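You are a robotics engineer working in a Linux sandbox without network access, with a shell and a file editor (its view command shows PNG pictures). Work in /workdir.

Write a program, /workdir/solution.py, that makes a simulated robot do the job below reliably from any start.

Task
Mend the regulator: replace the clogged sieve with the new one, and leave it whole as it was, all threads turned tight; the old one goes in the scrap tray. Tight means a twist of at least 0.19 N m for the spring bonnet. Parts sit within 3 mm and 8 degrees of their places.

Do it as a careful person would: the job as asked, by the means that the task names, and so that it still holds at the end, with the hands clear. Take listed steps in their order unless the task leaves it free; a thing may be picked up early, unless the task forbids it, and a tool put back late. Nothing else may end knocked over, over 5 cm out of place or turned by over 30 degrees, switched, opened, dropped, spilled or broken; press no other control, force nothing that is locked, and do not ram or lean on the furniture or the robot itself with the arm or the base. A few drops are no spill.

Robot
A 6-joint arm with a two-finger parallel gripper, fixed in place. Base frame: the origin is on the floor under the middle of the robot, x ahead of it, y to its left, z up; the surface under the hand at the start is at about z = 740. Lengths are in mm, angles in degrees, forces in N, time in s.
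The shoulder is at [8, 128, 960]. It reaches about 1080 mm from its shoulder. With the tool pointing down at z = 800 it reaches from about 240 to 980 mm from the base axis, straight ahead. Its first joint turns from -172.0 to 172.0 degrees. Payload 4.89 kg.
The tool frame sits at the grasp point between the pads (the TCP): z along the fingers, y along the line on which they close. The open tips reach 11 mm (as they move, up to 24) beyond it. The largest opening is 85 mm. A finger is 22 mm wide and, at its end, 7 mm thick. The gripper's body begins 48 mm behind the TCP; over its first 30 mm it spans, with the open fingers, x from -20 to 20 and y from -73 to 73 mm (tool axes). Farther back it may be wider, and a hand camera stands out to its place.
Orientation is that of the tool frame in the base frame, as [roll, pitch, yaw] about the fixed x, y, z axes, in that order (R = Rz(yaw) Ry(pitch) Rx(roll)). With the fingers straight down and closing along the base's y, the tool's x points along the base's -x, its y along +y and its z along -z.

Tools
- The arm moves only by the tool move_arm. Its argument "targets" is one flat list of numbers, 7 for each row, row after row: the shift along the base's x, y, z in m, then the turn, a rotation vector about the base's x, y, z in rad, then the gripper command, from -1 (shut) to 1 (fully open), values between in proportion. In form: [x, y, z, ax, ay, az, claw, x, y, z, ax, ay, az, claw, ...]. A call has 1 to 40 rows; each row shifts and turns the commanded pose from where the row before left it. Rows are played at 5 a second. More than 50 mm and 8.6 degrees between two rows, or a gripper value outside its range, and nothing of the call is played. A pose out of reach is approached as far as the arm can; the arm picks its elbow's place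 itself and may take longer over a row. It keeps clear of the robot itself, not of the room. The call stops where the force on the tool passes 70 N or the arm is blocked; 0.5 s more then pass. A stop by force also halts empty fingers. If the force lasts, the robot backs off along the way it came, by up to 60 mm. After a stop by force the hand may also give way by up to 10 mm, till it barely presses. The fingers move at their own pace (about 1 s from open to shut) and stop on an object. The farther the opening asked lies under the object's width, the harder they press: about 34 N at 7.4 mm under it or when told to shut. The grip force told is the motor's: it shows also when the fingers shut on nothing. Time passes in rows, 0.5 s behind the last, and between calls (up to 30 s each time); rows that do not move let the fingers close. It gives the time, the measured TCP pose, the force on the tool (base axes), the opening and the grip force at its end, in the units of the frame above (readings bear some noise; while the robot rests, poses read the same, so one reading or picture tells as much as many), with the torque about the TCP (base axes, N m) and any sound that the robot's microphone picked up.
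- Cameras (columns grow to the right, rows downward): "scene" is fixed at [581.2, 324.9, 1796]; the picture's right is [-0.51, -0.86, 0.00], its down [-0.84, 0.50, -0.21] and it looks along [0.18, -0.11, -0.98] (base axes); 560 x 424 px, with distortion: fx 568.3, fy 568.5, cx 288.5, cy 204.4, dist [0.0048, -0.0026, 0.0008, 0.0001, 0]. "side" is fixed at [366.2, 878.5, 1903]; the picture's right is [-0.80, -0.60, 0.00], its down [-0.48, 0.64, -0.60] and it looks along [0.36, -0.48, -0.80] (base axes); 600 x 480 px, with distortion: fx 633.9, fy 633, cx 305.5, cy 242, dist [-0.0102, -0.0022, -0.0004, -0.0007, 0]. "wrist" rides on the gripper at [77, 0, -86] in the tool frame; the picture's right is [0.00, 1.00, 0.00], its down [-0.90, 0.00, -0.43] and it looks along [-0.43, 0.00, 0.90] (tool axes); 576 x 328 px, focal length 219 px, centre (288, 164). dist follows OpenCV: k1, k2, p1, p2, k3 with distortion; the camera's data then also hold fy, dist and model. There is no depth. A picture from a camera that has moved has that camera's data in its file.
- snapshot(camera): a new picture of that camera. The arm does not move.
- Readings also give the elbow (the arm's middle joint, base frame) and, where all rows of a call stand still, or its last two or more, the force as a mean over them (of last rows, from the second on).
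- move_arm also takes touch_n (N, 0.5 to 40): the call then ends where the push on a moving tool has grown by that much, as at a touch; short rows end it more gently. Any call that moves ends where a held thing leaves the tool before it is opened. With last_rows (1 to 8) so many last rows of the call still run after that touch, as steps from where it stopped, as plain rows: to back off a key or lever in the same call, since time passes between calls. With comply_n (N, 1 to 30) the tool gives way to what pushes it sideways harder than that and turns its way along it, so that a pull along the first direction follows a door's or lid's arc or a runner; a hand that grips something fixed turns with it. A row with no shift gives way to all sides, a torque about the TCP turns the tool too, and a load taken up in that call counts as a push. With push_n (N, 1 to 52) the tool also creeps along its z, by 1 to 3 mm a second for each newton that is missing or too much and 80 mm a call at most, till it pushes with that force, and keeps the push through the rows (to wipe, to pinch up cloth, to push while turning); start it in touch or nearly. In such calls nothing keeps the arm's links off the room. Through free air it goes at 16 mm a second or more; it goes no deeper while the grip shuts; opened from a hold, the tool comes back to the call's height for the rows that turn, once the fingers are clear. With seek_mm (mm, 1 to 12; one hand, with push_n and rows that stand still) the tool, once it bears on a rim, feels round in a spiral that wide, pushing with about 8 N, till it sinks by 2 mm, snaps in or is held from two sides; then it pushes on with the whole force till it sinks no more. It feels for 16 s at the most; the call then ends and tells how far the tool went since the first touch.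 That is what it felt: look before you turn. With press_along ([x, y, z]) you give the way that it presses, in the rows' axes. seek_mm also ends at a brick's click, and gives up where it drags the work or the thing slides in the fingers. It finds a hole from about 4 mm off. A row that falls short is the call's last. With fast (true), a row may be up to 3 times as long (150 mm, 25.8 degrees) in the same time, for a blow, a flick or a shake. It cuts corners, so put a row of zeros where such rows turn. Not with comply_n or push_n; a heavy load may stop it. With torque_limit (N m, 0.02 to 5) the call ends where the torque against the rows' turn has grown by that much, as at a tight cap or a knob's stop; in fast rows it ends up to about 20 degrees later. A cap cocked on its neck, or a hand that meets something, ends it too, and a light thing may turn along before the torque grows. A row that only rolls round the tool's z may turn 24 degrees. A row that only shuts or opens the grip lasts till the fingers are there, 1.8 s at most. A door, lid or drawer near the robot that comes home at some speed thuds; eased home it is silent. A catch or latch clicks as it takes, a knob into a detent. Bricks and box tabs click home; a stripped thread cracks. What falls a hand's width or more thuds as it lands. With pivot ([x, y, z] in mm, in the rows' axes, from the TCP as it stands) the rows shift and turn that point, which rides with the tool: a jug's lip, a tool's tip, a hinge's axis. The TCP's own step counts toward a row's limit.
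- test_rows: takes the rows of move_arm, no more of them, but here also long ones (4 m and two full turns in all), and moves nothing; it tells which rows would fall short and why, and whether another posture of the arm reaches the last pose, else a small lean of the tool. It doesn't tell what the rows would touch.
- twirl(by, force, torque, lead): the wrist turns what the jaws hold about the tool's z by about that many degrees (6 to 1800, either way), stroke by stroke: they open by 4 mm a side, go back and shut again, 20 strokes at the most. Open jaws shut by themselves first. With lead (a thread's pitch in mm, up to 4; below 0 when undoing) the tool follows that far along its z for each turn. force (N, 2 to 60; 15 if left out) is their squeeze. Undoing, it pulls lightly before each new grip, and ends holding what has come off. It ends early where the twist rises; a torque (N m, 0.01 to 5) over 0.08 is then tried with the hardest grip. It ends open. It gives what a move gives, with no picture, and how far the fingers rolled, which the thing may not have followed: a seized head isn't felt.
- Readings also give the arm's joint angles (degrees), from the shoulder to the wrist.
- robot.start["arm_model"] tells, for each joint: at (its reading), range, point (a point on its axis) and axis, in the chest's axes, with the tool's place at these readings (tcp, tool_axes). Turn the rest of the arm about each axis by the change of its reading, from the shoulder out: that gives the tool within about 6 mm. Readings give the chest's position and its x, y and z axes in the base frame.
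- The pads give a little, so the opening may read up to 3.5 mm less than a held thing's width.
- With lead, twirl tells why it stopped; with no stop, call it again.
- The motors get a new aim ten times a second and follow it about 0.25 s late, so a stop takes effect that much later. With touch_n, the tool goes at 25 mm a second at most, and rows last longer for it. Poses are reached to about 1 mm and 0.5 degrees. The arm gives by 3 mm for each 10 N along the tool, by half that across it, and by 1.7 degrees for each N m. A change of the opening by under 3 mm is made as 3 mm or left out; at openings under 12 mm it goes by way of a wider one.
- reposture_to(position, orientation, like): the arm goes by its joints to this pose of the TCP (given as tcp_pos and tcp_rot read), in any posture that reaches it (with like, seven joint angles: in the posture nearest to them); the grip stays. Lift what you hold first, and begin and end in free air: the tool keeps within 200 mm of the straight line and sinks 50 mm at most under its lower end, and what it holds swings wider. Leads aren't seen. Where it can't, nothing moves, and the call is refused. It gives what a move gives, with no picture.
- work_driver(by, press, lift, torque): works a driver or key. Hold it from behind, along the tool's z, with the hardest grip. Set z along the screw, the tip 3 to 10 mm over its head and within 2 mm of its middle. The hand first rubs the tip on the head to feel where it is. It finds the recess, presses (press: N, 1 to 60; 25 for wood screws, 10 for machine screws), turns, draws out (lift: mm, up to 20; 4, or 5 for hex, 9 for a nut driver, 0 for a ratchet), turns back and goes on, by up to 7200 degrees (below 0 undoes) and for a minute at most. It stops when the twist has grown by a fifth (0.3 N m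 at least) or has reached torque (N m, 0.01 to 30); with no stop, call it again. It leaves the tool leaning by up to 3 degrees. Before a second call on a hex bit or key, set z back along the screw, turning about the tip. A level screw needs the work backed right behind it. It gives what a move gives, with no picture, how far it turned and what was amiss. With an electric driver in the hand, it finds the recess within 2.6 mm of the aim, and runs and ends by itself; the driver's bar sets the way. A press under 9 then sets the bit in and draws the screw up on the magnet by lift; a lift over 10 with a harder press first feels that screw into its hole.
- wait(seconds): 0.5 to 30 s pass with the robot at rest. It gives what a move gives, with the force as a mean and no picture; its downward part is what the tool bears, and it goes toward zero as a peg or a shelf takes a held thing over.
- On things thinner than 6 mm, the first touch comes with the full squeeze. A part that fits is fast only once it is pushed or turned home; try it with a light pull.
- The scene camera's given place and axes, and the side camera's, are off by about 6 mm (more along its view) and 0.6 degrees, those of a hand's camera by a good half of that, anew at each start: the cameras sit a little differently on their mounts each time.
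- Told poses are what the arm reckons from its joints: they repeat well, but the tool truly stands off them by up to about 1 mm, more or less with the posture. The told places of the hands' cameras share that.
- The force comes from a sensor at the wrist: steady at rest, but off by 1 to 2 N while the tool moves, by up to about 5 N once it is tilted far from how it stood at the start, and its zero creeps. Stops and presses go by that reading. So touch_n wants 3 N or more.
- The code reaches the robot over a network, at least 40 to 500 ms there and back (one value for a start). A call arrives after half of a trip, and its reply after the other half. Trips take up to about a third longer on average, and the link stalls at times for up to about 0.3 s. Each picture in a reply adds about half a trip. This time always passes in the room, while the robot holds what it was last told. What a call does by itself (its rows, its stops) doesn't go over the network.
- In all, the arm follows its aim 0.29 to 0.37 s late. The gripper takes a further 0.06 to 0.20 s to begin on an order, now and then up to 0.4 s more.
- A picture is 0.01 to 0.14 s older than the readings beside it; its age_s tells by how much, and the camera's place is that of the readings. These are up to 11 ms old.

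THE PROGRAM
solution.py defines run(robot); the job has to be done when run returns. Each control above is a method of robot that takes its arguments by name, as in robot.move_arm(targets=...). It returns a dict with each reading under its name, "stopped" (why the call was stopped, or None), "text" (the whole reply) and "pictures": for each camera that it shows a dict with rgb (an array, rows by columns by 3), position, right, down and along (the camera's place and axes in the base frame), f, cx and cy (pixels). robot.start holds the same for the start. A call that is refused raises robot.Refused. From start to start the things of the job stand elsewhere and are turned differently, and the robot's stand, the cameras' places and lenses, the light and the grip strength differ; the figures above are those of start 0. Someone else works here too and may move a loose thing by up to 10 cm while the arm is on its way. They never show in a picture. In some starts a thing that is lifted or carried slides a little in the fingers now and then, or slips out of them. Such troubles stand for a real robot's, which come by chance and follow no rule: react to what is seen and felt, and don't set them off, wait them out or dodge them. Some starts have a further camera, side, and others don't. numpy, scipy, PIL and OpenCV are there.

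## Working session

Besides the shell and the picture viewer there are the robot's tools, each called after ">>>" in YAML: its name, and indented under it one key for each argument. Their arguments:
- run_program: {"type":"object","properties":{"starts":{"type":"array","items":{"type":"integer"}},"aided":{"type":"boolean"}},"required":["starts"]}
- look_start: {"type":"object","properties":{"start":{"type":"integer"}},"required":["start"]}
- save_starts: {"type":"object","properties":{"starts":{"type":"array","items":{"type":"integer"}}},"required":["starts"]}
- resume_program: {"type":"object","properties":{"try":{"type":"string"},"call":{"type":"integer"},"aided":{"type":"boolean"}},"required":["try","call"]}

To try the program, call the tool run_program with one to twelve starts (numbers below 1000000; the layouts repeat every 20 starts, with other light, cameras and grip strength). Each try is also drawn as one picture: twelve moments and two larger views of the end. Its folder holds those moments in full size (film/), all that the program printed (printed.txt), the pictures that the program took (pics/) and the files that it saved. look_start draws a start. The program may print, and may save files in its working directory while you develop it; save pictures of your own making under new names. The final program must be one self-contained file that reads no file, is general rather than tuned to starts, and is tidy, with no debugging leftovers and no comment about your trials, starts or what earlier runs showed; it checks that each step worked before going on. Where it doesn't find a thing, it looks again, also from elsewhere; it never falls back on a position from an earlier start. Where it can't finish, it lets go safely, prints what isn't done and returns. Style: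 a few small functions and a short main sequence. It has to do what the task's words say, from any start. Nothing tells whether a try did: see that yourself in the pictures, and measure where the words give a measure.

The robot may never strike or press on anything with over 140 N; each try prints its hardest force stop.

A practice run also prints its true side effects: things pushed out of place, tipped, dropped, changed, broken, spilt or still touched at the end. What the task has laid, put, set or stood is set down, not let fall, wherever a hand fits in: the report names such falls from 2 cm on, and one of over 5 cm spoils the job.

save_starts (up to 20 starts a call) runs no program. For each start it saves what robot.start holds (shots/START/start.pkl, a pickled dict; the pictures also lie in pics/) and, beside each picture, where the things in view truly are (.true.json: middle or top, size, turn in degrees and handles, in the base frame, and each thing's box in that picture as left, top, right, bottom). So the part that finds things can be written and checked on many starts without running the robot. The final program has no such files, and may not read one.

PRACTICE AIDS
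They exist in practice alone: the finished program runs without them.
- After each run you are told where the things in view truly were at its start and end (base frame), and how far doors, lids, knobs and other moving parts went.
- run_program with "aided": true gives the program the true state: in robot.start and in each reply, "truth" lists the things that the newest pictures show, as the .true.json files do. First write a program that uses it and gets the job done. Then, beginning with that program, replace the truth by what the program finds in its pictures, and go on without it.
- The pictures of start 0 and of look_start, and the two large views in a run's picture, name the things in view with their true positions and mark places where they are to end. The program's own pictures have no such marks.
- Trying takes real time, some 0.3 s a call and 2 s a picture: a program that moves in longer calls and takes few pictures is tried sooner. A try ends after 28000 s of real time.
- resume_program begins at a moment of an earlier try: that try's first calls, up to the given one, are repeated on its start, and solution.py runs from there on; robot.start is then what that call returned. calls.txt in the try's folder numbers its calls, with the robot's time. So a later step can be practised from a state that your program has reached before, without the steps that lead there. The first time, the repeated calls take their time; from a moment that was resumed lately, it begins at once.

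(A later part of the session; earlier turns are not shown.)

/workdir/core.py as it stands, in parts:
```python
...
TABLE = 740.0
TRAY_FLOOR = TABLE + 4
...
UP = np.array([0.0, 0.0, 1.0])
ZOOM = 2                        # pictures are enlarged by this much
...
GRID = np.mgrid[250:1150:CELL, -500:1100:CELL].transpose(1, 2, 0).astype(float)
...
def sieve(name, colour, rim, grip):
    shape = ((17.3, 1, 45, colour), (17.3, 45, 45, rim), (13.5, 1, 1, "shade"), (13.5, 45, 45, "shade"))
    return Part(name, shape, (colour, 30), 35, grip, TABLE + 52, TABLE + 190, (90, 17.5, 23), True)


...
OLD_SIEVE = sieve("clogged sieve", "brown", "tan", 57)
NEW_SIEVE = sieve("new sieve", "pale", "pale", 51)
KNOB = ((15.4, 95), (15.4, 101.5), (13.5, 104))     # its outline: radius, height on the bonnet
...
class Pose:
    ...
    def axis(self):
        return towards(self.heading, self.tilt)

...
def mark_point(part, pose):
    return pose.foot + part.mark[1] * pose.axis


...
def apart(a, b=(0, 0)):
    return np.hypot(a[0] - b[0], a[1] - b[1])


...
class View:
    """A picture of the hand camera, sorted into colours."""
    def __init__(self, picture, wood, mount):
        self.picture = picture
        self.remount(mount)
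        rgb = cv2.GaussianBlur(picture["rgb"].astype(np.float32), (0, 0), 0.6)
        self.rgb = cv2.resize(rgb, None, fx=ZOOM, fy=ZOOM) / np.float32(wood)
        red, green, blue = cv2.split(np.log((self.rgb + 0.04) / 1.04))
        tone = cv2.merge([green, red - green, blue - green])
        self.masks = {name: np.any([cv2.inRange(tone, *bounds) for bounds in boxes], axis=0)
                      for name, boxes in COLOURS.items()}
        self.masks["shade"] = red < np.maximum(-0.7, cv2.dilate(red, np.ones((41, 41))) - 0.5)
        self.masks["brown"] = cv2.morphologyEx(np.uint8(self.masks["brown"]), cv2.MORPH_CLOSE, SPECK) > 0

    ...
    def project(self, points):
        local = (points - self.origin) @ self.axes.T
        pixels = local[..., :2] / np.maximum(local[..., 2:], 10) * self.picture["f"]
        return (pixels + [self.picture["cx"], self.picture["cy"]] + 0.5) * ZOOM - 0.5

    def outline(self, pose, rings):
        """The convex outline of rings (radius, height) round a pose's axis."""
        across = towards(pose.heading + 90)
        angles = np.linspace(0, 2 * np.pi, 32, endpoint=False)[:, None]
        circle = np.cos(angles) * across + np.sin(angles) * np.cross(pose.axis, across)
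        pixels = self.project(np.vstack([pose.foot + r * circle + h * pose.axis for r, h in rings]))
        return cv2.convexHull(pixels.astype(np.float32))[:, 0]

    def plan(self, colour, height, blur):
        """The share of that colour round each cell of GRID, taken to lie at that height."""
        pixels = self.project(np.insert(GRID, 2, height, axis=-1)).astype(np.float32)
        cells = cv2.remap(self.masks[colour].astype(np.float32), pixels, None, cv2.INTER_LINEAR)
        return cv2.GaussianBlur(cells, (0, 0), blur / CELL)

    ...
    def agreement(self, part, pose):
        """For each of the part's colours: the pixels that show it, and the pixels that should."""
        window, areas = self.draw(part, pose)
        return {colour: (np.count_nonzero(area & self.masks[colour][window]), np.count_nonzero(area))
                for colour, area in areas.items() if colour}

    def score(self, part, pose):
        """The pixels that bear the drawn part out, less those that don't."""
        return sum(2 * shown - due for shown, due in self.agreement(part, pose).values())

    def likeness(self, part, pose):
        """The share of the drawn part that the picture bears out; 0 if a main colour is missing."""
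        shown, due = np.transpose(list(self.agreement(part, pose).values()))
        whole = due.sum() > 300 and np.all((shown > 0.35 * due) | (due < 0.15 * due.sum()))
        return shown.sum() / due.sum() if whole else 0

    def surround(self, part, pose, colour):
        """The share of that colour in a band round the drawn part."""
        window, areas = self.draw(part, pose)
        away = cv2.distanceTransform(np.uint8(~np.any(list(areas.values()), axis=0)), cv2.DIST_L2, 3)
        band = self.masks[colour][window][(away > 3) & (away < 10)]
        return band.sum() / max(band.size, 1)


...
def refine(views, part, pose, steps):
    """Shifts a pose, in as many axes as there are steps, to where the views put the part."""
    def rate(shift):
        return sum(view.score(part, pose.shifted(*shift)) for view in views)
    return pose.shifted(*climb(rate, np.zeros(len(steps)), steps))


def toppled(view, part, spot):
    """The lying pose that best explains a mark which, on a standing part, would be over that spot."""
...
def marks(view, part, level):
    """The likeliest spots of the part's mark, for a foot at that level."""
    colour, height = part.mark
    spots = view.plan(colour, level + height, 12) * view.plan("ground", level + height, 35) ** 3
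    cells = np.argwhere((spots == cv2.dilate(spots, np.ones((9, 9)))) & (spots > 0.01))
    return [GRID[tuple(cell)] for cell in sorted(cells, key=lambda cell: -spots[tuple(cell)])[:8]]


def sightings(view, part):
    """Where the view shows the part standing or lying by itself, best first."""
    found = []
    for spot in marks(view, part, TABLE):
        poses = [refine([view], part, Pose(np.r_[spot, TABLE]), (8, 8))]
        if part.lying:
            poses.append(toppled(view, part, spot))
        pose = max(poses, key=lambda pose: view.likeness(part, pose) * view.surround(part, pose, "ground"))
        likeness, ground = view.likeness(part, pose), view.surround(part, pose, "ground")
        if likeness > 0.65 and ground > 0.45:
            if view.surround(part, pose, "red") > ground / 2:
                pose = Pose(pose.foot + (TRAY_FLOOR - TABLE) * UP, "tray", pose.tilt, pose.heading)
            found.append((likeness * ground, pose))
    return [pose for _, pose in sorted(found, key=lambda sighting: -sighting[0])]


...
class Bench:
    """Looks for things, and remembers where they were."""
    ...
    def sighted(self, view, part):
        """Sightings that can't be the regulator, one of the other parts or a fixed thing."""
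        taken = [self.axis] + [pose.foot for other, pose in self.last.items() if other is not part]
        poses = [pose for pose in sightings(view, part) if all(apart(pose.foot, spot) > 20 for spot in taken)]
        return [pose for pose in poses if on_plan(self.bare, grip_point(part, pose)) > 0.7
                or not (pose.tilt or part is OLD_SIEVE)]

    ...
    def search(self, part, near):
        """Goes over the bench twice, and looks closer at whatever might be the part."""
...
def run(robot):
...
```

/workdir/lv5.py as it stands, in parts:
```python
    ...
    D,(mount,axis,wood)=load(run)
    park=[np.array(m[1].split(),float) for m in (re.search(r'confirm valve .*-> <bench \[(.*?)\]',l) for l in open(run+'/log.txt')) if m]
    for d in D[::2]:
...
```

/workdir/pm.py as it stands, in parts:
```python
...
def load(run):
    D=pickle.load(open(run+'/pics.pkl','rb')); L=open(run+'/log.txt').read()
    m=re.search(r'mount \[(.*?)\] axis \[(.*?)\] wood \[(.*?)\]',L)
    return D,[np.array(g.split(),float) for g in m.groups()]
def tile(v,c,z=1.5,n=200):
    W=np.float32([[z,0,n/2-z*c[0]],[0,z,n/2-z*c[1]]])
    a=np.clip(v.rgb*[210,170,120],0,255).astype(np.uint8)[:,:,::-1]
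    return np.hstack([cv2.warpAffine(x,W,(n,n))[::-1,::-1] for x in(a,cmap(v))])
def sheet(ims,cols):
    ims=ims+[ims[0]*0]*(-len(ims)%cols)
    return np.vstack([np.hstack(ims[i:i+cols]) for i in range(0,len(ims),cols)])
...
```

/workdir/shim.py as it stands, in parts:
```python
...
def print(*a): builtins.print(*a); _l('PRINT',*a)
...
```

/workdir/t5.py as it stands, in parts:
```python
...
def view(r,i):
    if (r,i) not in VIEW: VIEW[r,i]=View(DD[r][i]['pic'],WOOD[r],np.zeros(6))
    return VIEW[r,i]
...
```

View /workdir/m.png

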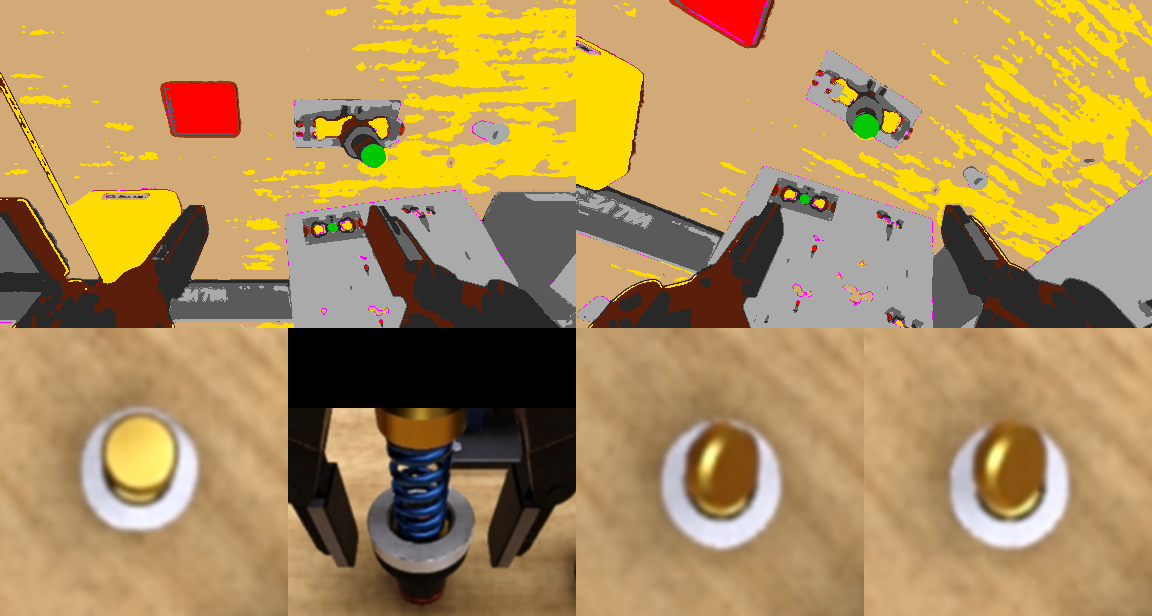

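```bash
cd /workdir && grep -H "TROUBLE.*\(left the tool\|slipped\)" runs/*/log.txt | sed 's/runs\///; s/\/log.txt//; s/; the commanded.*//' | cut -c1-150; for r in runs/*/log.txt; do grep -H -B1 "set_down valve.*left the tool" $r | grep " mv " | sed 's/runs\///; s/\/log.txt-//' | cut -c1-110; done; grep -h -o "wood \[.*\]" runs/*/log.txt | tr -d '[].' | awk '{print $2,$3,$4}' | sort -n -u | awk '{printf "%s/%s/%s  ",$1,$2,$3}'; ls shots | wc -l
```

```text
015_start47: 432.1 #209 lower bonnet [728.8 289.7 885.5] 0 0.00 regulator TROUBLE stopped in row 10: the held thing left the tool
023_start52: 210.6 #106 lower valve [442.2 604.  790.5] 0 0.00 bench TROUBLE stopped in row 7: the held thing left the tool
023_start52: 349.6 #174 lower clogged sieve [654.  304.2 772.9] 132.50 30 tray TROUBLE stopped in row 8: the held thing left the tool
024_start52: 382.4 #180 lower bonnet [679.2 590.2 886.4] 0 0.00 regulator TROUBLE stopped in row 8: the held thing left the tool
024_start67: 406.4 #169 lower new sieve [589.8 472.4 789.9] -61.34 30.00 bench TROUBLE stopped in row 7: the held thing left the tool
025_start103: 152.6 #81 lower bonnet [538.3 292.  813.6] 0 0.00 bench TROUBLE stopped in row 8: the held thing left the tool
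025_start103: 179.0 #97 lower bonnet [537.5 292.  813. ] 0 0.00 bench TROUBLE stopped in row 8: the held thing left the tool
025_start103: 206.0 #113 lower bonnet [537.5 292.  812.6] 0 0.00 bench TROUBLE stopped in row 8: the held thing left the tool
025_start103: 232.8 #129 lower bonnet [537.7 292.  813.7] 0 0.00 bench TROUBLE stopped in row 8: the held thing left the tool
025_start103: 259.8 #145 lower bonnet [538.8 292.  813.7] 0 0.00 bench TROUBLE stopped in row 8: the held thing left the tool
025_start103: 286.2 #161 lower bonnet [537.8 292.  812.3] 0 0.00 bench TROUBLE stopped in row 8: the held thing left the tool
025_start103: 315.0 #178 lower bonnet [680.  290.1 891.2] 0 0 regulator TROUBLE stopped in row 6: the held thing left the tool
025_start103: 343.0 #195 lower bonnet [538.2 292.  811.9] 0 0.00 bench TROUBLE stopped in row 8: the held thing left the tool
025_start103: 369.3 #211 lower bonnet [539.6 292.  813. ] 0 0.00 bench TROUBLE stopped in row 8: the held thing left the tool
025_start103: 396.1 #227 lower bonnet [539.  292.  813.4] 0 0.00 bench TROUBLE stopped in row 8: the held thing left the tool
025_start103: 422.6 #243 lower bonnet [537.7 292.  813.3] 0 0.00 bench TROUBLE stopped in row 8: the held thing left the tool
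025_start103: 448.7 #259 lower bonnet [537.9 292.  813.3] 0 0.00 bench TROUBLE stopped in row 8: the held thing left the tool
025_start103: 476.6 #276 lower bonnet [679.3 289.9 893. ] 0 0 regulator TROUBLE stopped in row 5: the held thing left the tool
025_start103: 503.5 #292 lower bonnet [538.2 292.  814.5] 0 0.00 bench TROUBLE stopped in row 8: the held thing left the tool
026_start101: 257.2 #132 lower clogged sieve [700.7 159.2 801.8] 0 0.00 tray TROUBLE stopped in row 5: the held thing left the tool
031_start124: 234.7 #104 lower valve [586.8 276.  792.2] 0 0.00 bench TROUBLE stopped in row 9: the held thing left the tool
031_start124: 390.7 #168 lower valve [730.9 391.3 851. ] 0 0.00 regulator TROUBLE stopped in row 8: the held thing left the tool
032_start43: 544.6 #259 lower new sieve [680.1 289.  842.3] 30 0.00 regulator TROUBLE stopped in row 5: the held thing left the tool
032_start52: 428.7 #211 lower bonnet [518.6 432.  813.2] 0 0.00 bench TROUBLE stopped in row 7: the held thing left the tool
032_start52: 504.0 #242 lower new sieve [488.3 270.8 768.9] 18.31 0 bench TROUBLE stopped in row 9: the held thing left the tool
032_start52: 545.0 #256 lower new sieve [487.8 270.8 768.8] 108.31 0 bench TROUBLE the new sieve slipped out
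033_start132: 225.3 #115 set_down valve [445.6 604.  790. ] 0 0.00 bench TROUBLE stopped in row 6: the held thing left the tool
033_start137: 241.7 #115 set_down valve [582.2 224.  791.8] 0 0.00 bench TROUBLE stopped in row 6: the held thing left the tool
036_start315: 485.6 #210 set_down valve [680.3 439.1 850. ] 0 0.00 regulator TROUBLE stopped in row 11: the held thing left the tool
033_start132      mv 225.3 NO [680.6, 590.4, 913.0] d [  0.1   0.1 -17. ] y0 l-0.2 w 32.5 g 0.1 F [-0.4, 0.1, 
033_start137      mv 241.7 NO [730.0, 339.8, 911.2] d [  0.1  -0.1 -18.8] y0 l0.1 w 32.0 g 0.0 F [0.1, 0.2, 0.
036_start315      mv 485.6 NO [534.3, 555.1, 930.5] d [-0.2 -0.2  0.5] y0 l0.1 w 31.9 g 0.1 F [0.0, 0.0, 0.4] 
149/118/74  158/126/80  163/129/85  171/138/97  174/139/89  177/138/84  179/136/83  180/137/88  182/151/109  183/142/92  184/148/94  185/145/96  186/144/94  187/153/102  188/147/96  189/153/103  190/144/92  191/152/103  192/147/92  193/163/123  195/158/115  196/154/103  197/163/110  198/163/114  199/166/119  200/165/116  202/157/100  203/157/99  204/161/99  206/166/112  207/172/124  208/157/101  210/172/118  215/161/105  218/171/111  219/187/140  220/172/117  221/186/136  223/177/122  224/181/128  228/193/132  236/188/130  239/186/124  245/185/121  250/189/123  254/217/150  80
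```

>>> save_starts:
  starts: [500,501,502,503,504,505,506,507,508,509,510,511,512,513,514,515,516,517,518,519]

```text
shots/500: start.pkl, pics/000_scene.true.json, pics/000_wrist.true.json, pics/000_side.true.json
shots/501: start.pkl, pics/000_scene.true.json, pics/000_wrist.true.json, pics/000_side.true.json
shots/502: start.pkl, pics/000_scene.true.json, pics/000_wrist.true.json, pics/000_side.true.json
shots/503: start.pkl, pics/000_scene.true.json, pics/000_wrist.true.json, pics/000_side.true.json
shots/504: start.pkl, pics/000_scene.true.json, pics/000_wrist.true.json, pics/000_side.true.json
shots/505: start.pkl, pics/000_scene.true.json, pics/000_wrist.true.json, pics/000_side.true.json
shots/506: start.pkl, pics/000_scene.true.json, pics/000_wrist.true.json, pics/000_side.true.json
shots/507: start.pkl, pics/000_scene.true.json, pics/000_wrist.true.json, pics/000_side.true.json
shots/508: start.pkl, pics/000_scene.true.json, pics/000_wrist.true.json, pics/000_side.true.json
shots/509: start.pkl, pics/000_scene.true.json, pics/000_wrist.true.json, pics/000_side.true.json
shots/510: start.pkl, pics/000_scene.true.json, pics/000_wrist.true.json, pics/000_side.true.json
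shots/511: start.pkl, pics/000_scene.true.json, pics/000_wrist.true.json, pics/000_side.true.json
shots/512: start.pkl, pics/000_scene.true.json, pics/000_wrist.true.json, pics/000_side.true.json
shots/513: start.pkl, pics/000_scene.true.json, pics/000_wrist.true.json, pics/000_side.true.json
shots/514: start.pkl, pics/000_scene.true.json, pics/000_wrist.true.json, pics/000_side.true.json
shots/515: start.pkl, pics/000_scene.true.json, pics/000_wrist.true.json, pics/000_side.true.json
shots/516: start.pkl, pics/000_scene.true.json, pics/000_wrist.true.json, pics/000_side.true.json
shots/517: start.pkl, pics/000_scene.true.json, pics/000_wrist.true.json, pics/000_side.true.json
shots/518: start.pkl, pics/000_scene.true.json, pics/000_wrist.true.json, pics/000_side.true.json
shots/519: start.pkl, pics/000_scene.true.json, pics/000_wrist.true.json, pics/000_side.true.json
```

```bash
cd /workdir && grep -l "wood \[254" runs/*/log.txt; cat > b2.py <<'EOF'
from pm import *
D,(mount,axis,wood)=load('runs/036_start401')
q=Pose(np.array([737.,724,740]))
for i,d in enumerate(D[:48]):
    v=View(d['pic'],wood,mount); c=v.project(q.foot)
    if 150<c[0]<1000 and 40<c[1]<400 and d['pic']['position'][2]>1100:
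        p=refine([v],NEW_SIEVE,q,(4,4)); print(i,round(v.likeness(NEW_SIEVE,p),2),round(v.surround(NEW_SIEVE,p,'ground'),2),{k:round(float(a/b),2) for k,(a,b) in v.agreement(NEW_SIEVE,p).items()},[s.foot.round() for s in sightings(v,NEW_SIEVE)])
rgb=cv2.GaussianBlur(D[0]['pic']['rgb'].astype(np.float32),(0,0),.6)[:110,330:].reshape(-1,3)
for g in range(170,236,10):
    m=rgb[abs(rgb[:,1]-g)<2]
    if len(m): t=np.log((m/wood+.04)/1.04); print(g,len(m),m.mean(0).round(),'r/g',np.percentile(t[:,0]-t[:,1],[5,50,95]).round(2),'b/g',np.percentile(t[:,2]-t[:,1],[5,50,95]).round(2))
print(D[0]['pic']['rgb'][250:260,330:345].mean((0,1)),D[0]['pic']['rgb'][200:205,425:440].mean((0,1)))
EOF
python3 b2.py
```

```text
runs/024_start60/log.txt
0 0.84 0.61 {'shade': 0.71, 'pale': 0.89} [array([699., 380., 758.]), array([748., 748., 758.]), array([967., 362., 758.]), array([699., 478., 758.])]
1 0.78 0.72 {'shade': 0.68, 'pale': 0.82} [array([751., 749., 758.]), array([702., 382., 758.]), array([978., 362., 758.])]
2 0.8 0.71 {'shade': 0.71, 'pale': 0.83} [array([752., 751., 758.]), array([700., 383., 758.]), array([697., 484., 758.]), array([757., 383., 758.])]
9 0.85 0.49 {'shade': 0.89, 'pale': 0.83} [array([704., 343., 758.]), array([703., 490., 758.])]
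17 0.82 0.61 {'shade': 0.7, 'pale': 0.86} [array([700., 380., 758.]), array([976., 360., 758.]), array([750., 746., 758.]), array([699., 478., 758.])]
18 0.79 0.51 {'shade': 0.66, 'pale': 0.84} [array([970., 364., 758.]), array([722., 369., 758.])]
19 0.84 0.6 {'shade': 0.66, 'pale': 0.9} [array([700., 382., 758.]), array([741., 724., 740.]), array([759., 385., 758.])]
26 0.86 0.66 {'shade': 0.93, 'pale': 0.83} [array([747., 758., 758.]), array([705., 345., 758.]), array([761., 490., 758.])]
27 0.82 0.59 {'shade': 0.71, 'pale': 0.88} [array([700., 488., 758.]), array([700., 384., 758.]), array([969., 363., 758.])]
28 0.82 0.52 {'shade': 0.68, 'pale': 0.87} [array([701., 380., 758.]), array([966., 365., 758.])]
32 0.81 0.65 {'shade': 0.64, 'pale': 0.88} [array([702., 380., 758.]), array([748., 751., 758.]), array([978., 361., 758.]), array([751., 376., 758.])]
33 0.79 0.66 {'shade': 0.65, 'pale': 0.85} [array([754., 748., 758.]), array([697., 490., 758.]), array([701., 387., 758.])]
38 0.83 0.69 {'shade': 0.73, 'pale': 0.88} [array([747., 746., 758.]), array([700., 384., 758.]), array([698., 488., 758.])]
39 0.82 0.55 {'shade': 0.69, 'pale': 0.86} [array([699., 380., 758.]), array([974., 360., 758.])]
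41 0.83 0.58 {'shade': 0.68, 'pale': 0.9} [array([756., 747., 758.]), array([701., 387., 758.]), array([696., 489., 758.]), array([972., 364., 758.])]
43 0.82 0.74 {'shade': 0.69, 'pale': 0.88} [array([766., 739., 758.]), array([698., 494., 758.]), array([699., 392., 758.]), array([980., 363., 758.])]
45 0.83 0.59 {'shade': 0.68, 'pale': 0.91} [array([697., 490., 758.]), array([755., 748., 758.]), array([701., 387., 758.])]
170 79 [221. 170. 114.] r/g [-0.17  0.    0.02] b/g [-0.06 -0.02  0.34]
180 136 [237. 180. 119.] r/g [-0.1   0.    0.02] b/g [-0.05 -0.02  0.24]
190 538 [249. 190. 123.] r/g [-0.02 -0.01  0.  ] b/g [-0.03 -0.01  0.01]
200 1993 [254. 200. 131.] r/g [-0.05 -0.04 -0.03] b/g [-0.01  0.01  0.02]
210 3938 [254. 210. 140.] r/g [-0.09 -0.09 -0.08] b/g [0.01 0.02 0.04]
220 3013 [255. 220. 149.] r/g [-0.14 -0.13 -0.12] b/g [0.02 0.03 0.05]
230 554 [255. 230. 158.] r/g [-0.18 -0.17 -0.16] b/g [0.04 0.05 0.06]
[254.63333333 249.28       227.        ] [241.68       234.76       212.90666667]
```

>>> save_starts:
  starts: [520,521,522,523,524,525,526,527,528,529,530,531,532,533,534,535,536,537,538,539]

```text
shots/520: start.pkl, pics/000_scene.true.json, pics/000_wrist.true.json, pics/000_side.true.json
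shots/521: start.pkl, pics/000_scene.true.json, pics/000_wrist.true.json, pics/000_side.true.json
shots/522: start.pkl, pics/000_scene.true.json, pics/000_wrist.true.json, pics/000_side.true.json
shots/523: start.pkl, pics/000_scene.true.json, pics/000_wrist.true.json, pics/000_side.true.json
shots/524: start.pkl, pics/000_scene.true.json, pics/000_wrist.true.json, pics/000_side.true.json
shots/525: start.pkl, pics/000_scene.true.json, pics/000_wrist.true.json, pics/000_side.true.json
shots/526: start.pkl, pics/000_scene.true.json, pics/000_wrist.true.json, pics/000_side.true.json
shots/527: start.pkl, pics/000_scene.true.json, pics/000_wrist.true.json, pics/000_side.true.json
shots/528: start.pkl, pics/000_scene.true.json, pics/000_wrist.true.json, pics/000_side.true.json
shots/529: start.pkl, pics/000_scene.true.json, pics/000_wrist.true.json, pics/000_side.true.json
shots/530: start.pkl, pics/000_scene.true.json, pics/000_wrist.true.json, pics/000_side.true.json
shots/531: start.pkl, pics/000_scene.true.json, pics/000_wrist.true.json, pics/000_side.true.json
shots/532: start.pkl, pics/000_scene.true.json, pics/000_wrist.true.json, pics/000_side.true.json
shots/533: start.pkl, pics/000_scene.true.json, pics/000_wrist.true.json, pics/000_side.true.json
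shots/534: start.pkl, pics/000_scene.true.json, pics/000_wrist.true.json, pics/000_side.true.json
shots/535: start.pkl, pics/000_scene.true.json, pics/000_wrist.true.json, pics/000_side.true.json
shots/536: start.pkl, pics/000_scene.true.json, pics/000_wrist.true.json, pics/000_side.true.json
shots/537: start.pkl, pics/000_scene.true.json, pics/000_wrist.true.json, pics/000_side.true.json
shots/538: start.pkl, pics/000_scene.true.json, pics/000_wrist.true.json, pics/000_side.true.json
shots/539: start.pkl, pics/000_scene.true.json, pics/000_wrist.true.json, pics/000_side.true.json
```

>>> save_starts:
  starts: [540,541,542,543,544,545,546,547,548,549,550,551,552,553,554,555,556,557,558,559]

```text
shots/540: start.pkl, pics/000_scene.true.json, pics/000_wrist.true.json, pics/000_side.true.json
shots/541: start.pkl, pics/000_scene.true.json, pics/000_wrist.true.json, pics/000_side.true.json
shots/542: start.pkl, pics/000_scene.true.json, pics/000_wrist.true.json, pics/000_side.true.json
shots/543: start.pkl, pics/000_scene.true.json, pics/000_wrist.true.json, pics/000_side.true.json
shots/544: start.pkl, pics/000_scene.true.json, pics/000_wrist.true.json, pics/000_side.true.json
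shots/545: start.pkl, pics/000_scene.true.json, pics/000_wrist.true.json, pics/000_side.true.json
shots/546: start.pkl, pics/000_scene.true.json, pics/000_wrist.true.json, pics/000_side.true.json
shots/547: start.pkl, pics/000_scene.true.json, pics/000_wrist.true.json, pics/000_side.true.json
shots/548: start.pkl, pics/000_scene.true.json, pics/000_wrist.true.json, pics/000_side.true.json
shots/549: start.pkl, pics/000_scene.true.json, pics/000_wrist.true.json, pics/000_side.true.json
shots/550: start.pkl, pics/000_scene.true.json, pics/000_wrist.true.json, pics/000_side.true.json
shots/551: start.pkl, pics/000_scene.true.json, pics/000_wrist.true.json, pics/000_side.true.json
shots/552: start.pkl, pics/000_scene.true.json, pics/000_wrist.true.json, pics/000_side.true.json
shots/553: start.pkl, pics/000_scene.true.json, pics/000_wrist.true.json, pics/000_side.true.json
shots/554: start.pkl, pics/000_scene.true.json, pics/000_wrist.true.json, pics/000_side.true.json
shots/555: start.pkl, pics/000_scene.true.json, pics/000_wrist.true.json, pics/000_side.true.json
shots/556: start.pkl, pics/000_scene.true.json, pics/000_wrist.true.json, pics/000_side.true.json
shots/557: start.pkl, pics/000_scene.true.json, pics/000_wrist.true.json, pics/000_side.true.json
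shots/558: start.pkl, pics/000_scene.true.json, pics/000_wrist.true.json, pics/000_side.true.json
shots/559: start.pkl, pics/000_scene.true.json, pics/000_wrist.true.json, pics/000_side.true.json
```

>>> save_starts:
  starts: [560,561,562,563,564,565,566,567,568,569,570,571,572,573,574,575,576,577,578,579]

```text
shots/560: start.pkl, pics/000_scene.true.json, pics/000_wrist.true.json, pics/000_side.true.json
shots/561: start.pkl, pics/000_scene.true.json, pics/000_wrist.true.json, pics/000_side.true.json
shots/562: start.pkl, pics/000_scene.true.json, pics/000_wrist.true.json, pics/000_side.true.json
shots/563: start.pkl, pics/000_scene.true.json, pics/000_wrist.true.json, pics/000_side.true.json
shots/564: start.pkl, pics/000_scene.true.json, pics/000_wrist.true.json, pics/000_side.true.json
shots/565: start.pkl, pics/000_scene.true.json, pics/000_wrist.true.json, pics/000_side.true.json
shots/566: start.pkl, pics/000_scene.true.json, pics/000_wrist.true.json, pics/000_side.true.json
shots/567: start.pkl, pics/000_scene.true.json, pics/000_wrist.true.json, pics/000_side.true.json
shots/568: start.pkl, pics/000_scene.true.json, pics/000_wrist.true.json, pics/000_side.true.json
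shots/569: start.pkl, pics/000_scene.true.json, pics/000_wrist.true.json, pics/000_side.true.json
shots/570: start.pkl, pics/000_scene.true.json, pics/000_wrist.true.json, pics/000_side.true.json
shots/571: start.pkl, pics/000_scene.true.json, pics/000_wrist.true.json, pics/000_side.true.json
shots/572: start.pkl, pics/000_scene.true.json, pics/000_wrist.true.json, pics/000_side.true.json
shots/573: start.pkl, pics/000_scene.true.json, pics/000_wrist.true.json, pics/000_side.true.json
shots/574: start.pkl, pics/000_scene.true.json, pics/000_wrist.true.json, pics/000_side.true.json
shots/575: start.pkl, pics/000_scene.true.json, pics/000_wrist.true.json, pics/000_side.true.json
shots/576: start.pkl, pics/000_scene.true.json, pics/000_wrist.true.json, pics/000_side.true.json
shots/577: start.pkl, pics/000_scene.true.json, pics/000_wrist.true.json, pics/000_side.true.json
shots/578: start.pkl, pics/000_scene.true.json, pics/000_wrist.true.json, pics/000_side.true.json
shots/579: start.pkl, pics/000_scene.true.json, pics/000_wrist.true.json, pics/000_side.true.json
```

>>> save_starts:
  starts: [580,581,582,583,584,585,586,587,588,589,590,591,592,593,594,595,596,597,598,599]

```text
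shots/580: start.pkl, pics/000_scene.true.json, pics/000_wrist.true.json, pics/000_side.true.json
shots/581: start.pkl, pics/000_scene.true.json, pics/000_wrist.true.json, pics/000_side.true.json
shots/582: start.pkl, pics/000_scene.true.json, pics/000_wrist.true.json, pics/000_side.true.json
shots/583: start.pkl, pics/000_scene.true.json, pics/000_wrist.true.json, pics/000_side.true.json
shots/584: start.pkl, pics/000_scene.true.json, pics/000_wrist.true.json, pics/000_side.true.json
shots/585: start.pkl, pics/000_scene.true.json, pics/000_wrist.true.json, pics/000_side.true.json
shots/586: start.pkl, pics/000_scene.true.json, pics/000_wrist.true.json, pics/000_side.true.json
shots/587: start.pkl, pics/000_scene.true.json, pics/000_wrist.true.json, pics/000_side.true.json
shots/588: start.pkl, pics/000_scene.true.json, pics/000_wrist.true.json, pics/000_side.true.json
shots/589: start.pkl, pics/000_scene.true.json, pics/000_wrist.true.json, pics/000_side.true.json
shots/590: start.pkl, pics/000_scene.true.json, pics/000_wrist.true.json, pics/000_side.true.json
shots/591: start.pkl, pics/000_scene.true.json, pics/000_wrist.true.json, pics/000_side.true.json
shots/592: start.pkl, pics/000_scene.true.json, pics/000_wrist.true.json, pics/000_side.true.json
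shots/593: start.pkl, pics/000_scene.true.json, pics/000_wrist.true.json, pics/000_side.true.json
shots/594: start.pkl, pics/000_scene.true.json, pics/000_wrist.true.json, pics/000_side.true.json
shots/595: start.pkl, pics/000_scene.true.json, pics/000_wrist.true.json, pics/000_side.true.json
shots/596: start.pkl, pics/000_scene.true.json, pics/000_wrist.true.json, pics/000_side.true.json
shots/597: start.pkl, pics/000_scene.true.json, pics/000_wrist.true.json, pics/000_side.true.json
shots/598: start.pkl, pics/000_scene.true.json, pics/000_wrist.true.json, pics/000_side.true.json
shots/599: start.pkl, pics/000_scene.true.json, pics/000_wrist.true.json, pics/000_side.true.json
```

```bash
cd /workdir && python3 - <<'EOF'
s=open('core.py').read()
def rep(a,b):
    global s
    assert s.count(a)==1,a
    s=s.replace(a,b)
rep('''        rgb = cv2.GaussianBlur(picture["rgb"].astype(np.float32), (0, 0), 0.6)
        self.rgb = cv2.resize(rgb, None, fx=ZOOM, fy=ZOOM) / np.float32(wood)
''','''        rgb = np.float32(picture["rgb"] / wood)
        clipped = picture["rgb"][..., 0] > 250
        rgb[clipped, 0] = rgb[clipped, :2].max(1)       # red that is overexposed goes by green
        self.rgb = cv2.resize(cv2.GaussianBlur(rgb, (0, 0), 0.6), None, fx=ZOOM, fy=ZOOM)
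''')
open('core.py','w').write(s)
EOF
python3 b2.py | head -17 | cut -c1-130; cat > scan.py <<'EOF'
import pickle,glob,numpy as np,cv2
R=[]
for f in glob.glob('shots/*/start.pkl'):
    n=int(f.split('/')[1]); rgb=pickle.load(open(f,'rb'))['pictures']['wrist']['rgb']; p=rgb[:200].reshape(-1,3).astype(float)+1
    m=(p[:,0]>p[:,1]*1.05)&(p[:,0]<p[:,1]*1.6)&(p[:,2]<p[:,1]*.9)&(p[:,2]>p[:,1]*.45)&(p[:,1]>60)
    w=np.median(p[m],0); g=rgb[:200,:,1].astype(np.float32)
    d=rgb[290:,:60].astype(np.float32); hp=(rgb[:200,:,0].astype(np.float32)-g); noise=np.median(np.abs(hp-cv2.blur(hp,(3,3))).ravel()[m])
    lap=np.percentile(np.abs(cv2.Sobel(rgb[:,:,1].astype(np.float32),-1,1,0)),99.8)/w[1]
    R.append((n,*w,w[0]/w[1],w[2]/w[1],noise,lap,m.mean()))
R=np.array(R); R=R[R[:,-1]>.25]; print(len(R))
for i,k in enumerate(('red','green','blue','r/g','b/g','noise','sharp'),1):
    o=R[np.argsort(R[:,i])]; print(k,'low',[(int(r[0]),round(float(r[i]),2)) for r in o[:4]],'high',[(int(r[0]),round(float(r[i]),2)) for r in o[::-1][:5]])
EOF
python3 scan.py
```

```text
0 0.86 0.99 {'shade': 0.8, 'pale': 0.89} [array([732., 706., 758.]), array([700., 379., 758.]), array([968., 361., 758.]), array([
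1 0.81 1.0 {'shade': 0.81, 'pale': 0.82} [array([732., 707., 758.]), array([702., 382., 758.]), array([973., 363., 758.])]
2 0.82 0.99 {'shade': 0.79, 'pale': 0.83} [array([754., 751., 758.]), array([741., 724., 740.]), array([700., 383., 758.]), array(
9 0.85 0.72 {'shade': 0.88, 'pale': 0.85} [array([747., 759., 758.]), array([702., 491., 758.]), array([704., 343., 758.]), array(
17 0.84 0.99 {'shade': 0.81, 'pale': 0.85} [array([739., 703., 758.]), array([700., 380., 758.]), array([976., 360., 758.]), array
18 0.82 1.0 {'shade': 0.76, 'pale': 0.84} [array([733., 707., 758.]), array([762., 384., 758.]), array([977., 363., 758.]), array(
19 0.86 0.97 {'shade': 0.76, 'pale': 0.9} [array([749., 753., 758.]), array([740., 723., 740.]), array([700., 382., 758.]), array(
26 0.87 0.7 {'shade': 0.96, 'pale': 0.83} [array([747., 758., 758.]), array([701., 490., 758.]), array([704., 343., 758.]), array(
27 0.85 0.99 {'shade': 0.85, 'pale': 0.85} [array([730., 704., 758.]), array([700., 384., 758.]), array([696., 488., 758.]), array
28 0.85 0.99 {'shade': 0.8, 'pale': 0.87} [array([731., 705., 758.]), array([700., 378., 758.]), array([969., 361., 758.]), array(
32 0.84 1.0 {'shade': 0.77, 'pale': 0.87} [array([735., 707., 758.]), array([702., 380., 758.]), array([977., 361., 758.]), array(
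33 0.82 0.99 {'shade': 0.79, 'pale': 0.83} [array([735., 705., 758.]), array([698., 386., 758.]), array([697., 490., 758.])]
38 0.86 1.0 {'shade': 0.82, 'pale': 0.88} [array([729., 704., 758.]), array([699., 384., 758.]), array([698., 488., 758.]), array(
39 0.84 0.99 {'shade': 0.79, 'pale': 0.86} [array([731., 706., 758.]), array([699., 379., 758.]), array([969., 361., 758.]), array
41 0.86 1.0 {'shade': 0.77, 'pale': 0.9} [array([732., 710., 758.]), array([698., 387., 758.]), array([696., 489., 758.])]
43 0.84 0.99 {'shade': 0.76, 'pale': 0.88} [array([727., 714., 758.]), array([698., 494., 758.]), array([699., 392., 758.]), array
45 0.87 1.0 {'shade': 0.79, 'pale': 0.91} [array([741., 706., 758.]), array([697., 490., 758.]), array([698., 387., 758.]), array(
179
red low [(521, 119.0), (552, 122.0), (220, 126.0), (500, 136.0)] high [(513, 255.0), (205, 254.0), (582, 253.0), (547, 247.0), (561, 247.0)]
green low [(521, 113.0), (552, 115.0), (220, 119.0), (500, 121.0)] high [(513, 224.0), (221, 213.0), (205, 211.0), (582, 210.0), (549, 207.0)]
blue low [(506, 81.0), (223, 83.0), (242, 85.0), (564, 85.0)] high [(513, 166.0), (221, 162.0), (549, 151.0), (205, 150.0), (582, 150.0)]
r/g low [(521, 1.05), (220, 1.06), (552, 1.06), (524, 1.06)] high [(242, 1.4), (593, 1.35), (533, 1.35), (508, 1.34), (218, 1.33)]
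b/g low [(242, 0.6), (563, 0.61), (593, 0.61), (0, 0.62)] high [(527, 0.89), (557, 0.88), (524, 0.88), (255, 0.88), (500, 0.88)]
noise low [(243, 0.33), (543, 0.33), (2, 0.33), (504, 0.33)] high [(245, 0.89), (531, 0.78), (16, 0.78), (214, 0.78), (579, 0.78)]
sharp low [(257, 2.12), (224, 2.22), (252, 2.31), (247, 2.32)] high [(552, 6.14), (220, 5.67), (580, 5.29), (217, 5.22), (503, 5.07)]
```

```bash
cd /workdir && cat > b3.py <<'EOF'
from pm import *
def outl(t,v,part,pose,c,z,col,n=200):
    pts=v.outline(pose,((17.3,1),(17.3,45))); pts=n-1-((pts-c)*z+n/2)
    for off in (0,n): cv2.polylines(t,[np.int32(pts+[off,0])],True,col,1)
D,(mount,axis,wood)=load('runs/036_start401')
q=Pose(np.array([737.,724,740])); ims=[]
for i in (0,1,2,9,18,19):
    v=View(D[i]['pic'],wood,mount); p=refine([v],NEW_SIEVE,q,(4,4)); l=toppled(v,NEW_SIEVE,p.foot[:2]); c=v.project(q.foot+25*UP)
    t=np.ascontiguousarray(tile(v,c,2.2)); outl(t,v,NEW_SIEVE,p,c,2.2,(0,255,0)); outl(t,v,NEW_SIEVE,l,c,2.2,(0,0,255)); ims.append(t)
    print(i,D[i]['pic']['position'].round(),p.foot.round(),[(round(v.likeness(NEW_SIEVE,x),2),round(v.surround(NEW_SIEVE,x,'ground'),2),int(v.score(NEW_SIEVE,x)),{k:(int(a),int(b)) for k,(a,b) in v.agreement(NEW_SIEVE,x).items()}) for x in(p,l)])
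cv2.imwrite('m.png',sheet(ims,3))
EOF
python3 b3.py
```

```text
0 [ 612.  321. 1186.] [740. 720. 740.] [(np.float64(0.86), np.float64(0.99), 1825, {'shade': (521, 651), 'pale': (1647, 1860)}), (np.float64(0.93), np.float64(0.97), 2108, {'pale': (1730, 1903), 'shade': (555, 559)})]
1 [ 665.  397. 1185.] [742. 722. 740.] [(np.float64(0.81), np.float64(1.0), 1022, {'shade': (389, 483), 'pale': (940, 1153)}), (np.float64(0.89), np.float64(0.99), 1320, {'pale': (1159, 1338), 'shade': (348, 356)})]
2 [ 639.  382. 1125.] [741. 724. 740.] [(np.float64(0.82), np.float64(0.99), 1330, {'shade': (430, 544), 'pale': (1277, 1540)}), (np.float64(0.92), np.float64(0.96), 1698, {'pale': (1406, 1574), 'shade': (462, 464)})]
9 [ 708.  414. 1123.] [741. 731. 740.] [(np.float64(0.85), np.float64(0.72), 1423, {'shade': (482, 549), 'pale': (1232, 1456)}), (np.float64(0.91), np.float64(0.73), 1617, {'pale': (1368, 1548), 'shade': (430, 431)})]
18 [ 665.  397. 1186.] [742. 723. 740.] [(np.float64(0.82), np.float64(1.0), 1056, {'shade': (368, 482), 'pale': (987, 1172)}), (np.float64(0.89), np.float64(0.98), 1340, {'pale': (1195, 1358), 'shade': (327, 346)})]
19 [ 640.  380. 1124.] [741. 723. 740.] [(np.float64(0.86), np.float64(0.97), 1500, {'shade': (408, 534), 'pale': (1379, 1540)}), (np.float64(0.94), np.float64(0.95), 1754, {'pale': (1414, 1541), 'shade': (468, 469)})]
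```

View /workdir/m.png

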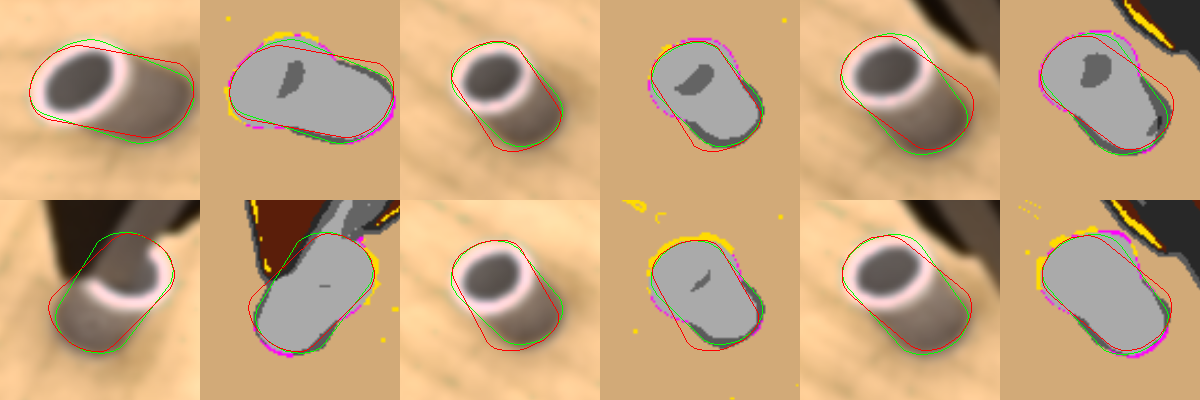

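```bash
cd /workdir && cp core.py core_prev.py && python3 - <<'EOF'
s=open('core.py').read()
def rep(a,b):
    global s
    assert s.count(a)==1,a
    s=s.replace(a,b)
rep('''        pose = max(poses, key=lambda pose: view.likeness(part, pose) * view.surround(part, pose, "ground"))
        likeness, ground = view.likeness(part, pose), view.surround(part, pose, "ground")
        if likeness > 0.65 and ground > 0.45:
            if view.surround(part, pose, "red") > ground / 2:
                pose = Pose(pose.foot + (TRAY_FLOOR - TABLE) * UP, "tray", pose.tilt, pose.heading)
            found.append((likeness * ground, pose))
''','''        for pose in poses:
            likeness, ground = view.likeness(part, pose), view.surround(part, pose, "ground")
            if likeness > 0.65 and ground > 0.45:
                if view.surround(part, pose, "red") > ground / 2:
                    pose = Pose(pose.foot + (TRAY_FLOOR - TABLE) * UP, "tray", pose.tilt, pose.heading)
                found.append((likeness * ground, pose))
''')
rep('''"""Where the view shows the part standing or lying by itself, best first."""''','''"""The poses in which the view may show the part, standing or lying by itself, best first."""''')
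rep('''        self.masks["brown"] = ''','''        self.masks["steel"] = self.masks["pale"] & ~self.masks["shade"]
        self.masks["brown"] = ''')
rep('sieve("new sieve", "pale", "pale", 51)','sieve("new sieve", "pale", "steel", 51)')
open('core.py','w').write(s)
EOF
cat > ev.py <<'EOF'
# replays the sightings of the new sieve on stored views:  ev.py module
import sys,glob,pickle,re,importlib,numpy as np
from multiprocessing import Pool
from pm import load
C=importlib.import_module(sys.argv[1])
def one(run):
    D,(mount,axis,wood)=load(run); b=C.Bench.__new__(C.Bench); b.axis=axis; b.last={}; b.bare=np.zeros(C.GRID.shape[:2]); out=[]
    for i,d in enumerate(D[:60]):
        z=d['pic']['position'][2]
        if z<1040: continue
        v=C.View(d['pic'],wood,mount)
        if z-86>C.CRUISE+50: b.bare=np.maximum(b.bare,v.plan('ground',C.TABLE,8))
        T=[t for t in d['truth'] if t['name']=='new sieve' and t['centre'][2]<775]
        if not T or not(z>1150 or z<1050): continue
        t=T[0]; c=v.project(np.array(t['centre'])); r=C.apart(t['centre'],v.origin)
        if not(100<c[0]<1050 and 40<c[1]<390 and r<330): continue
        S=b.sighted(v,C.NEW_SIEVE); hit=[p for p in S if C.apart(C.mark_point(C.NEW_SIEVE,p),t['centre'])<30]
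        ph=[p for p in S if C.apart(C.mark_point(C.NEW_SIEVE,p),t['centre'])>45]
        h=hit[0] if hit else None
        out.append(dict(run=run[5:],i=i,high=z>1150,r=r,lying=t['tilt']>45,hit=bool(hit),right=bool(hit) and (h.tilt>0)==(t['tilt']>45),L=v.likeness(C.NEW_SIEVE,h) if hit else 0,
            err=C.apart(h.foot+22.5*h.axis,t['centre']) if hit else 0,ph=[(p.foot.round(),p.tilt) for p in ph if not p.tilt],first=bool(hit) and S[0] is h,
            rim=(lambda a:a[0]/max(a[1],1))(v.agreement(C.NEW_SIEVE,h).get('steel',(1,1))) if hit and not h.tilt else 1))
    return out
runs=sorted(r for p in ('024_start60','026*','031*','032*','033*','036*') for r in glob.glob('runs/'+p))
with Pool(2) as P: R=sum(P.map(one,runs),[])
for high in (True,False):
  for ly in (False,True):
    Q=[r for r in R if r['high']==high and r['lying']==ly]
    if not Q: continue
    G=[r for r in Q if r['right']]
    print('HIGH' if high else 'LOW ','lying' if ly else 'stand',len(Q),'hit',sum(r['hit'] for r in Q),'right',len(G),'first',sum(r['first'] for r in Q),'L',np.percentile([r['L'] for r in G],[0,5,50]).round(2),'rim',np.percentile([r['rim'] for r in G],[0,5,50]).round(2),'err',np.percentile([r['err'] for r in G],[50,95,100]).round(1),'standing phantoms',sum(len(r['ph']) for r in Q))
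    print('     wrong:',[(r['run'].replace('start',''),r['i'],int(r['r']),r['hit']) for r in Q if not r['right']][:9])
EOF
time python3 ev.py core_prev; python3 ev.py core
```

```text
HIGH stand 263 hit 239 right 239 first 239 L [0.82 0.89 0.95] rim [1. 1. 1.] err [1.6 3.3 5.4] standing phantoms 34
     wrong: [('031_116', 21, 275, False), ('031_122', 21, 267, False), ('031_125', 0, 317, False), ('031_125', 15, 327, False), ('031_125', 21, 327, False), ('031_125', 32, 327, False), ('031_127', 11, 322, False), ('032_116', 15, 277, False), ('032_45', 15, 324, False)]
HIGH lying 17 hit 17 right 14 first 17 L [0.94 0.94 0.98] rim [1. 1. 1.] err [1.3 4.  4.3] standing phantoms 2
     wrong: [('032_43', 59, 123, True), ('032_58', 43, 136, True), ('032_58', 44, 55, True)]
LOW  stand 185 hit 181 right 181 first 181 L [0.75 0.92 0.99] rim [1. 1. 1.] err [1.2 2.5 3.3] standing phantoms 17
     wrong: [('026_103', 13, 243, False), ('026_103', 17, 243, False), ('036_315', 15, 233, False), ('036_403', 13, 249, False)]
LOW  lying 17 hit 17 right 12 first 17 L [0.96 0.97 1.  ] rim [1. 1. 1.] err [1.  2.5 2.6] standing phantoms 3
     wrong: [('032_43', 54, 27, True), ('032_43', 56, 81, True), ('032_46', 51, 24, True), ('032_58', 40, 87, True), ('032_58', 45, 28, True)]
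HIGH stand 263 hit 263 right 263 first 263 L [0.81 0.86 0.94] rim [0.78 0.88 0.98] err [1.5 3.3 5.9] standing phantoms 39
     wrong: []
HIGH lying 17 hit 17 right 14 first 17 L [0.94 0.94 0.97] rim [1. 1. 1.] err [1.3 3.8 3.8] standing phantoms 6
     wrong: [('032_43', 59, 123, True), ('032_58', 43, 136, True), ('032_58', 44, 55, True)]
LOW  stand 185 hit 185 right 185 first 185 L [0.72 0.87 0.94] rim [0.68 0.75 0.86] err [1.  2.3 3. ] standing phantoms 18
     wrong: []
LOW  lying 17 hit 17 right 12 first 17 L [0.95 0.95 1.  ] rim [1. 1. 1.] err [1.  2.5 2.6] standing phantoms 5
     wrong: [('032_43', 54, 27, True), ('032_43', 56, 81, True), ('032_46', 51, 24, True), ('032_58', 40, 87, True), ('032_58', 45, 28, True)]
real	3m10.657s
user	6m8.163s
sys	0m1.435s
```

```bash
cd /workdir && sed 's/"pale", "steel", 51/"pale", "pale", 51/' core.py > core_b.py && cat > ev2.py <<'EOF'
import sys,glob,re,numpy as np
from multiprocessing import Pool
from pm import load
import core,core_b
def one(run):
    D,(mount,axis,wood)=load(run); out=[]
    park=[np.array(m[1].split(),float) for m in (re.search(r'confirm (?:valve|bonnet) .*-> <bench \[(.*?)\]',l) for l in open(run+'/log.txt')) if m]
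    news=[t['centre'] for d in D for t in d['truth'] if t['name']=='new sieve']
    for i,d in enumerate(D[:45]):
        z=d['pic']['position'][2]
        if not(z>1150 or 1040<z<1050): continue
        v=core.View(d['pic'],wood,mount)
        for k,C in enumerate((core_b,core)):
            P=C.NEW_SIEVE
            for s in C.marks(v,P,740):
                p=C.refine([v],P,C.Pose(np.r_[s,740.]),(8,8)); L,g=v.likeness(P,p),v.surround(P,p,'ground')
                if L>.65 and g>.45 and min(C.apart(p.foot,n) for n in news)>40:
                    kind='parked' if any(C.apart(p.foot,q)<60 for q in park) else 'plate' if abs(p.foot[0]-axis[0])<60 and abs(p.foot[1]-axis[1])<110 else 'other'
                    out.append((k,kind,C.apart(p.foot,v.origin)<120,run[5:],i,p.foot[:2].round(),round(L,2),round(g,2)))
    return out
runs=sorted(glob.glob('runs/036*'))+['runs/024_start60']
with Pool(2) as P: R=sum(P.map(one,runs),[])
from collections import Counter
for k in (0,1):
    print(('pale','steel')[k],sorted(Counter((r[1],'overhead' if r[2] else 'oblique') for r in R if r[0]==k).items()))
    print('   ',[(r[1],r[3][9:],r[4],r[5].tolist(),float(r[6]),float(r[7])) for r in R if r[0]==k and r[2]][:8])
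EOF
python3 ev2.py
```

```text
pale [(('other', 'overhead'), 1), (('parked', 'oblique'), 36), (('plate', 'oblique'), 55), (('plate', 'overhead'), 5)]
    [('plate', '315', 1, [704.0, 360.0], 0.74, 0.48), ('other', '401', 16, [310.0, -225.0], 0.91, 0.48), ('plate', '404', 10, [700.0, 310.0], 0.88, 0.45), ('plate', '404', 27, [699.0, 311.0], 0.88, 0.45), ('plate', '405', 10, [700.0, 312.0], 0.89, 0.45), ('plate', '406', 0, [646.0, 216.0], 0.86, 0.47)]
steel [(('parked', 'oblique'), 32), (('plate', 'oblique'), 5)]
    []
```

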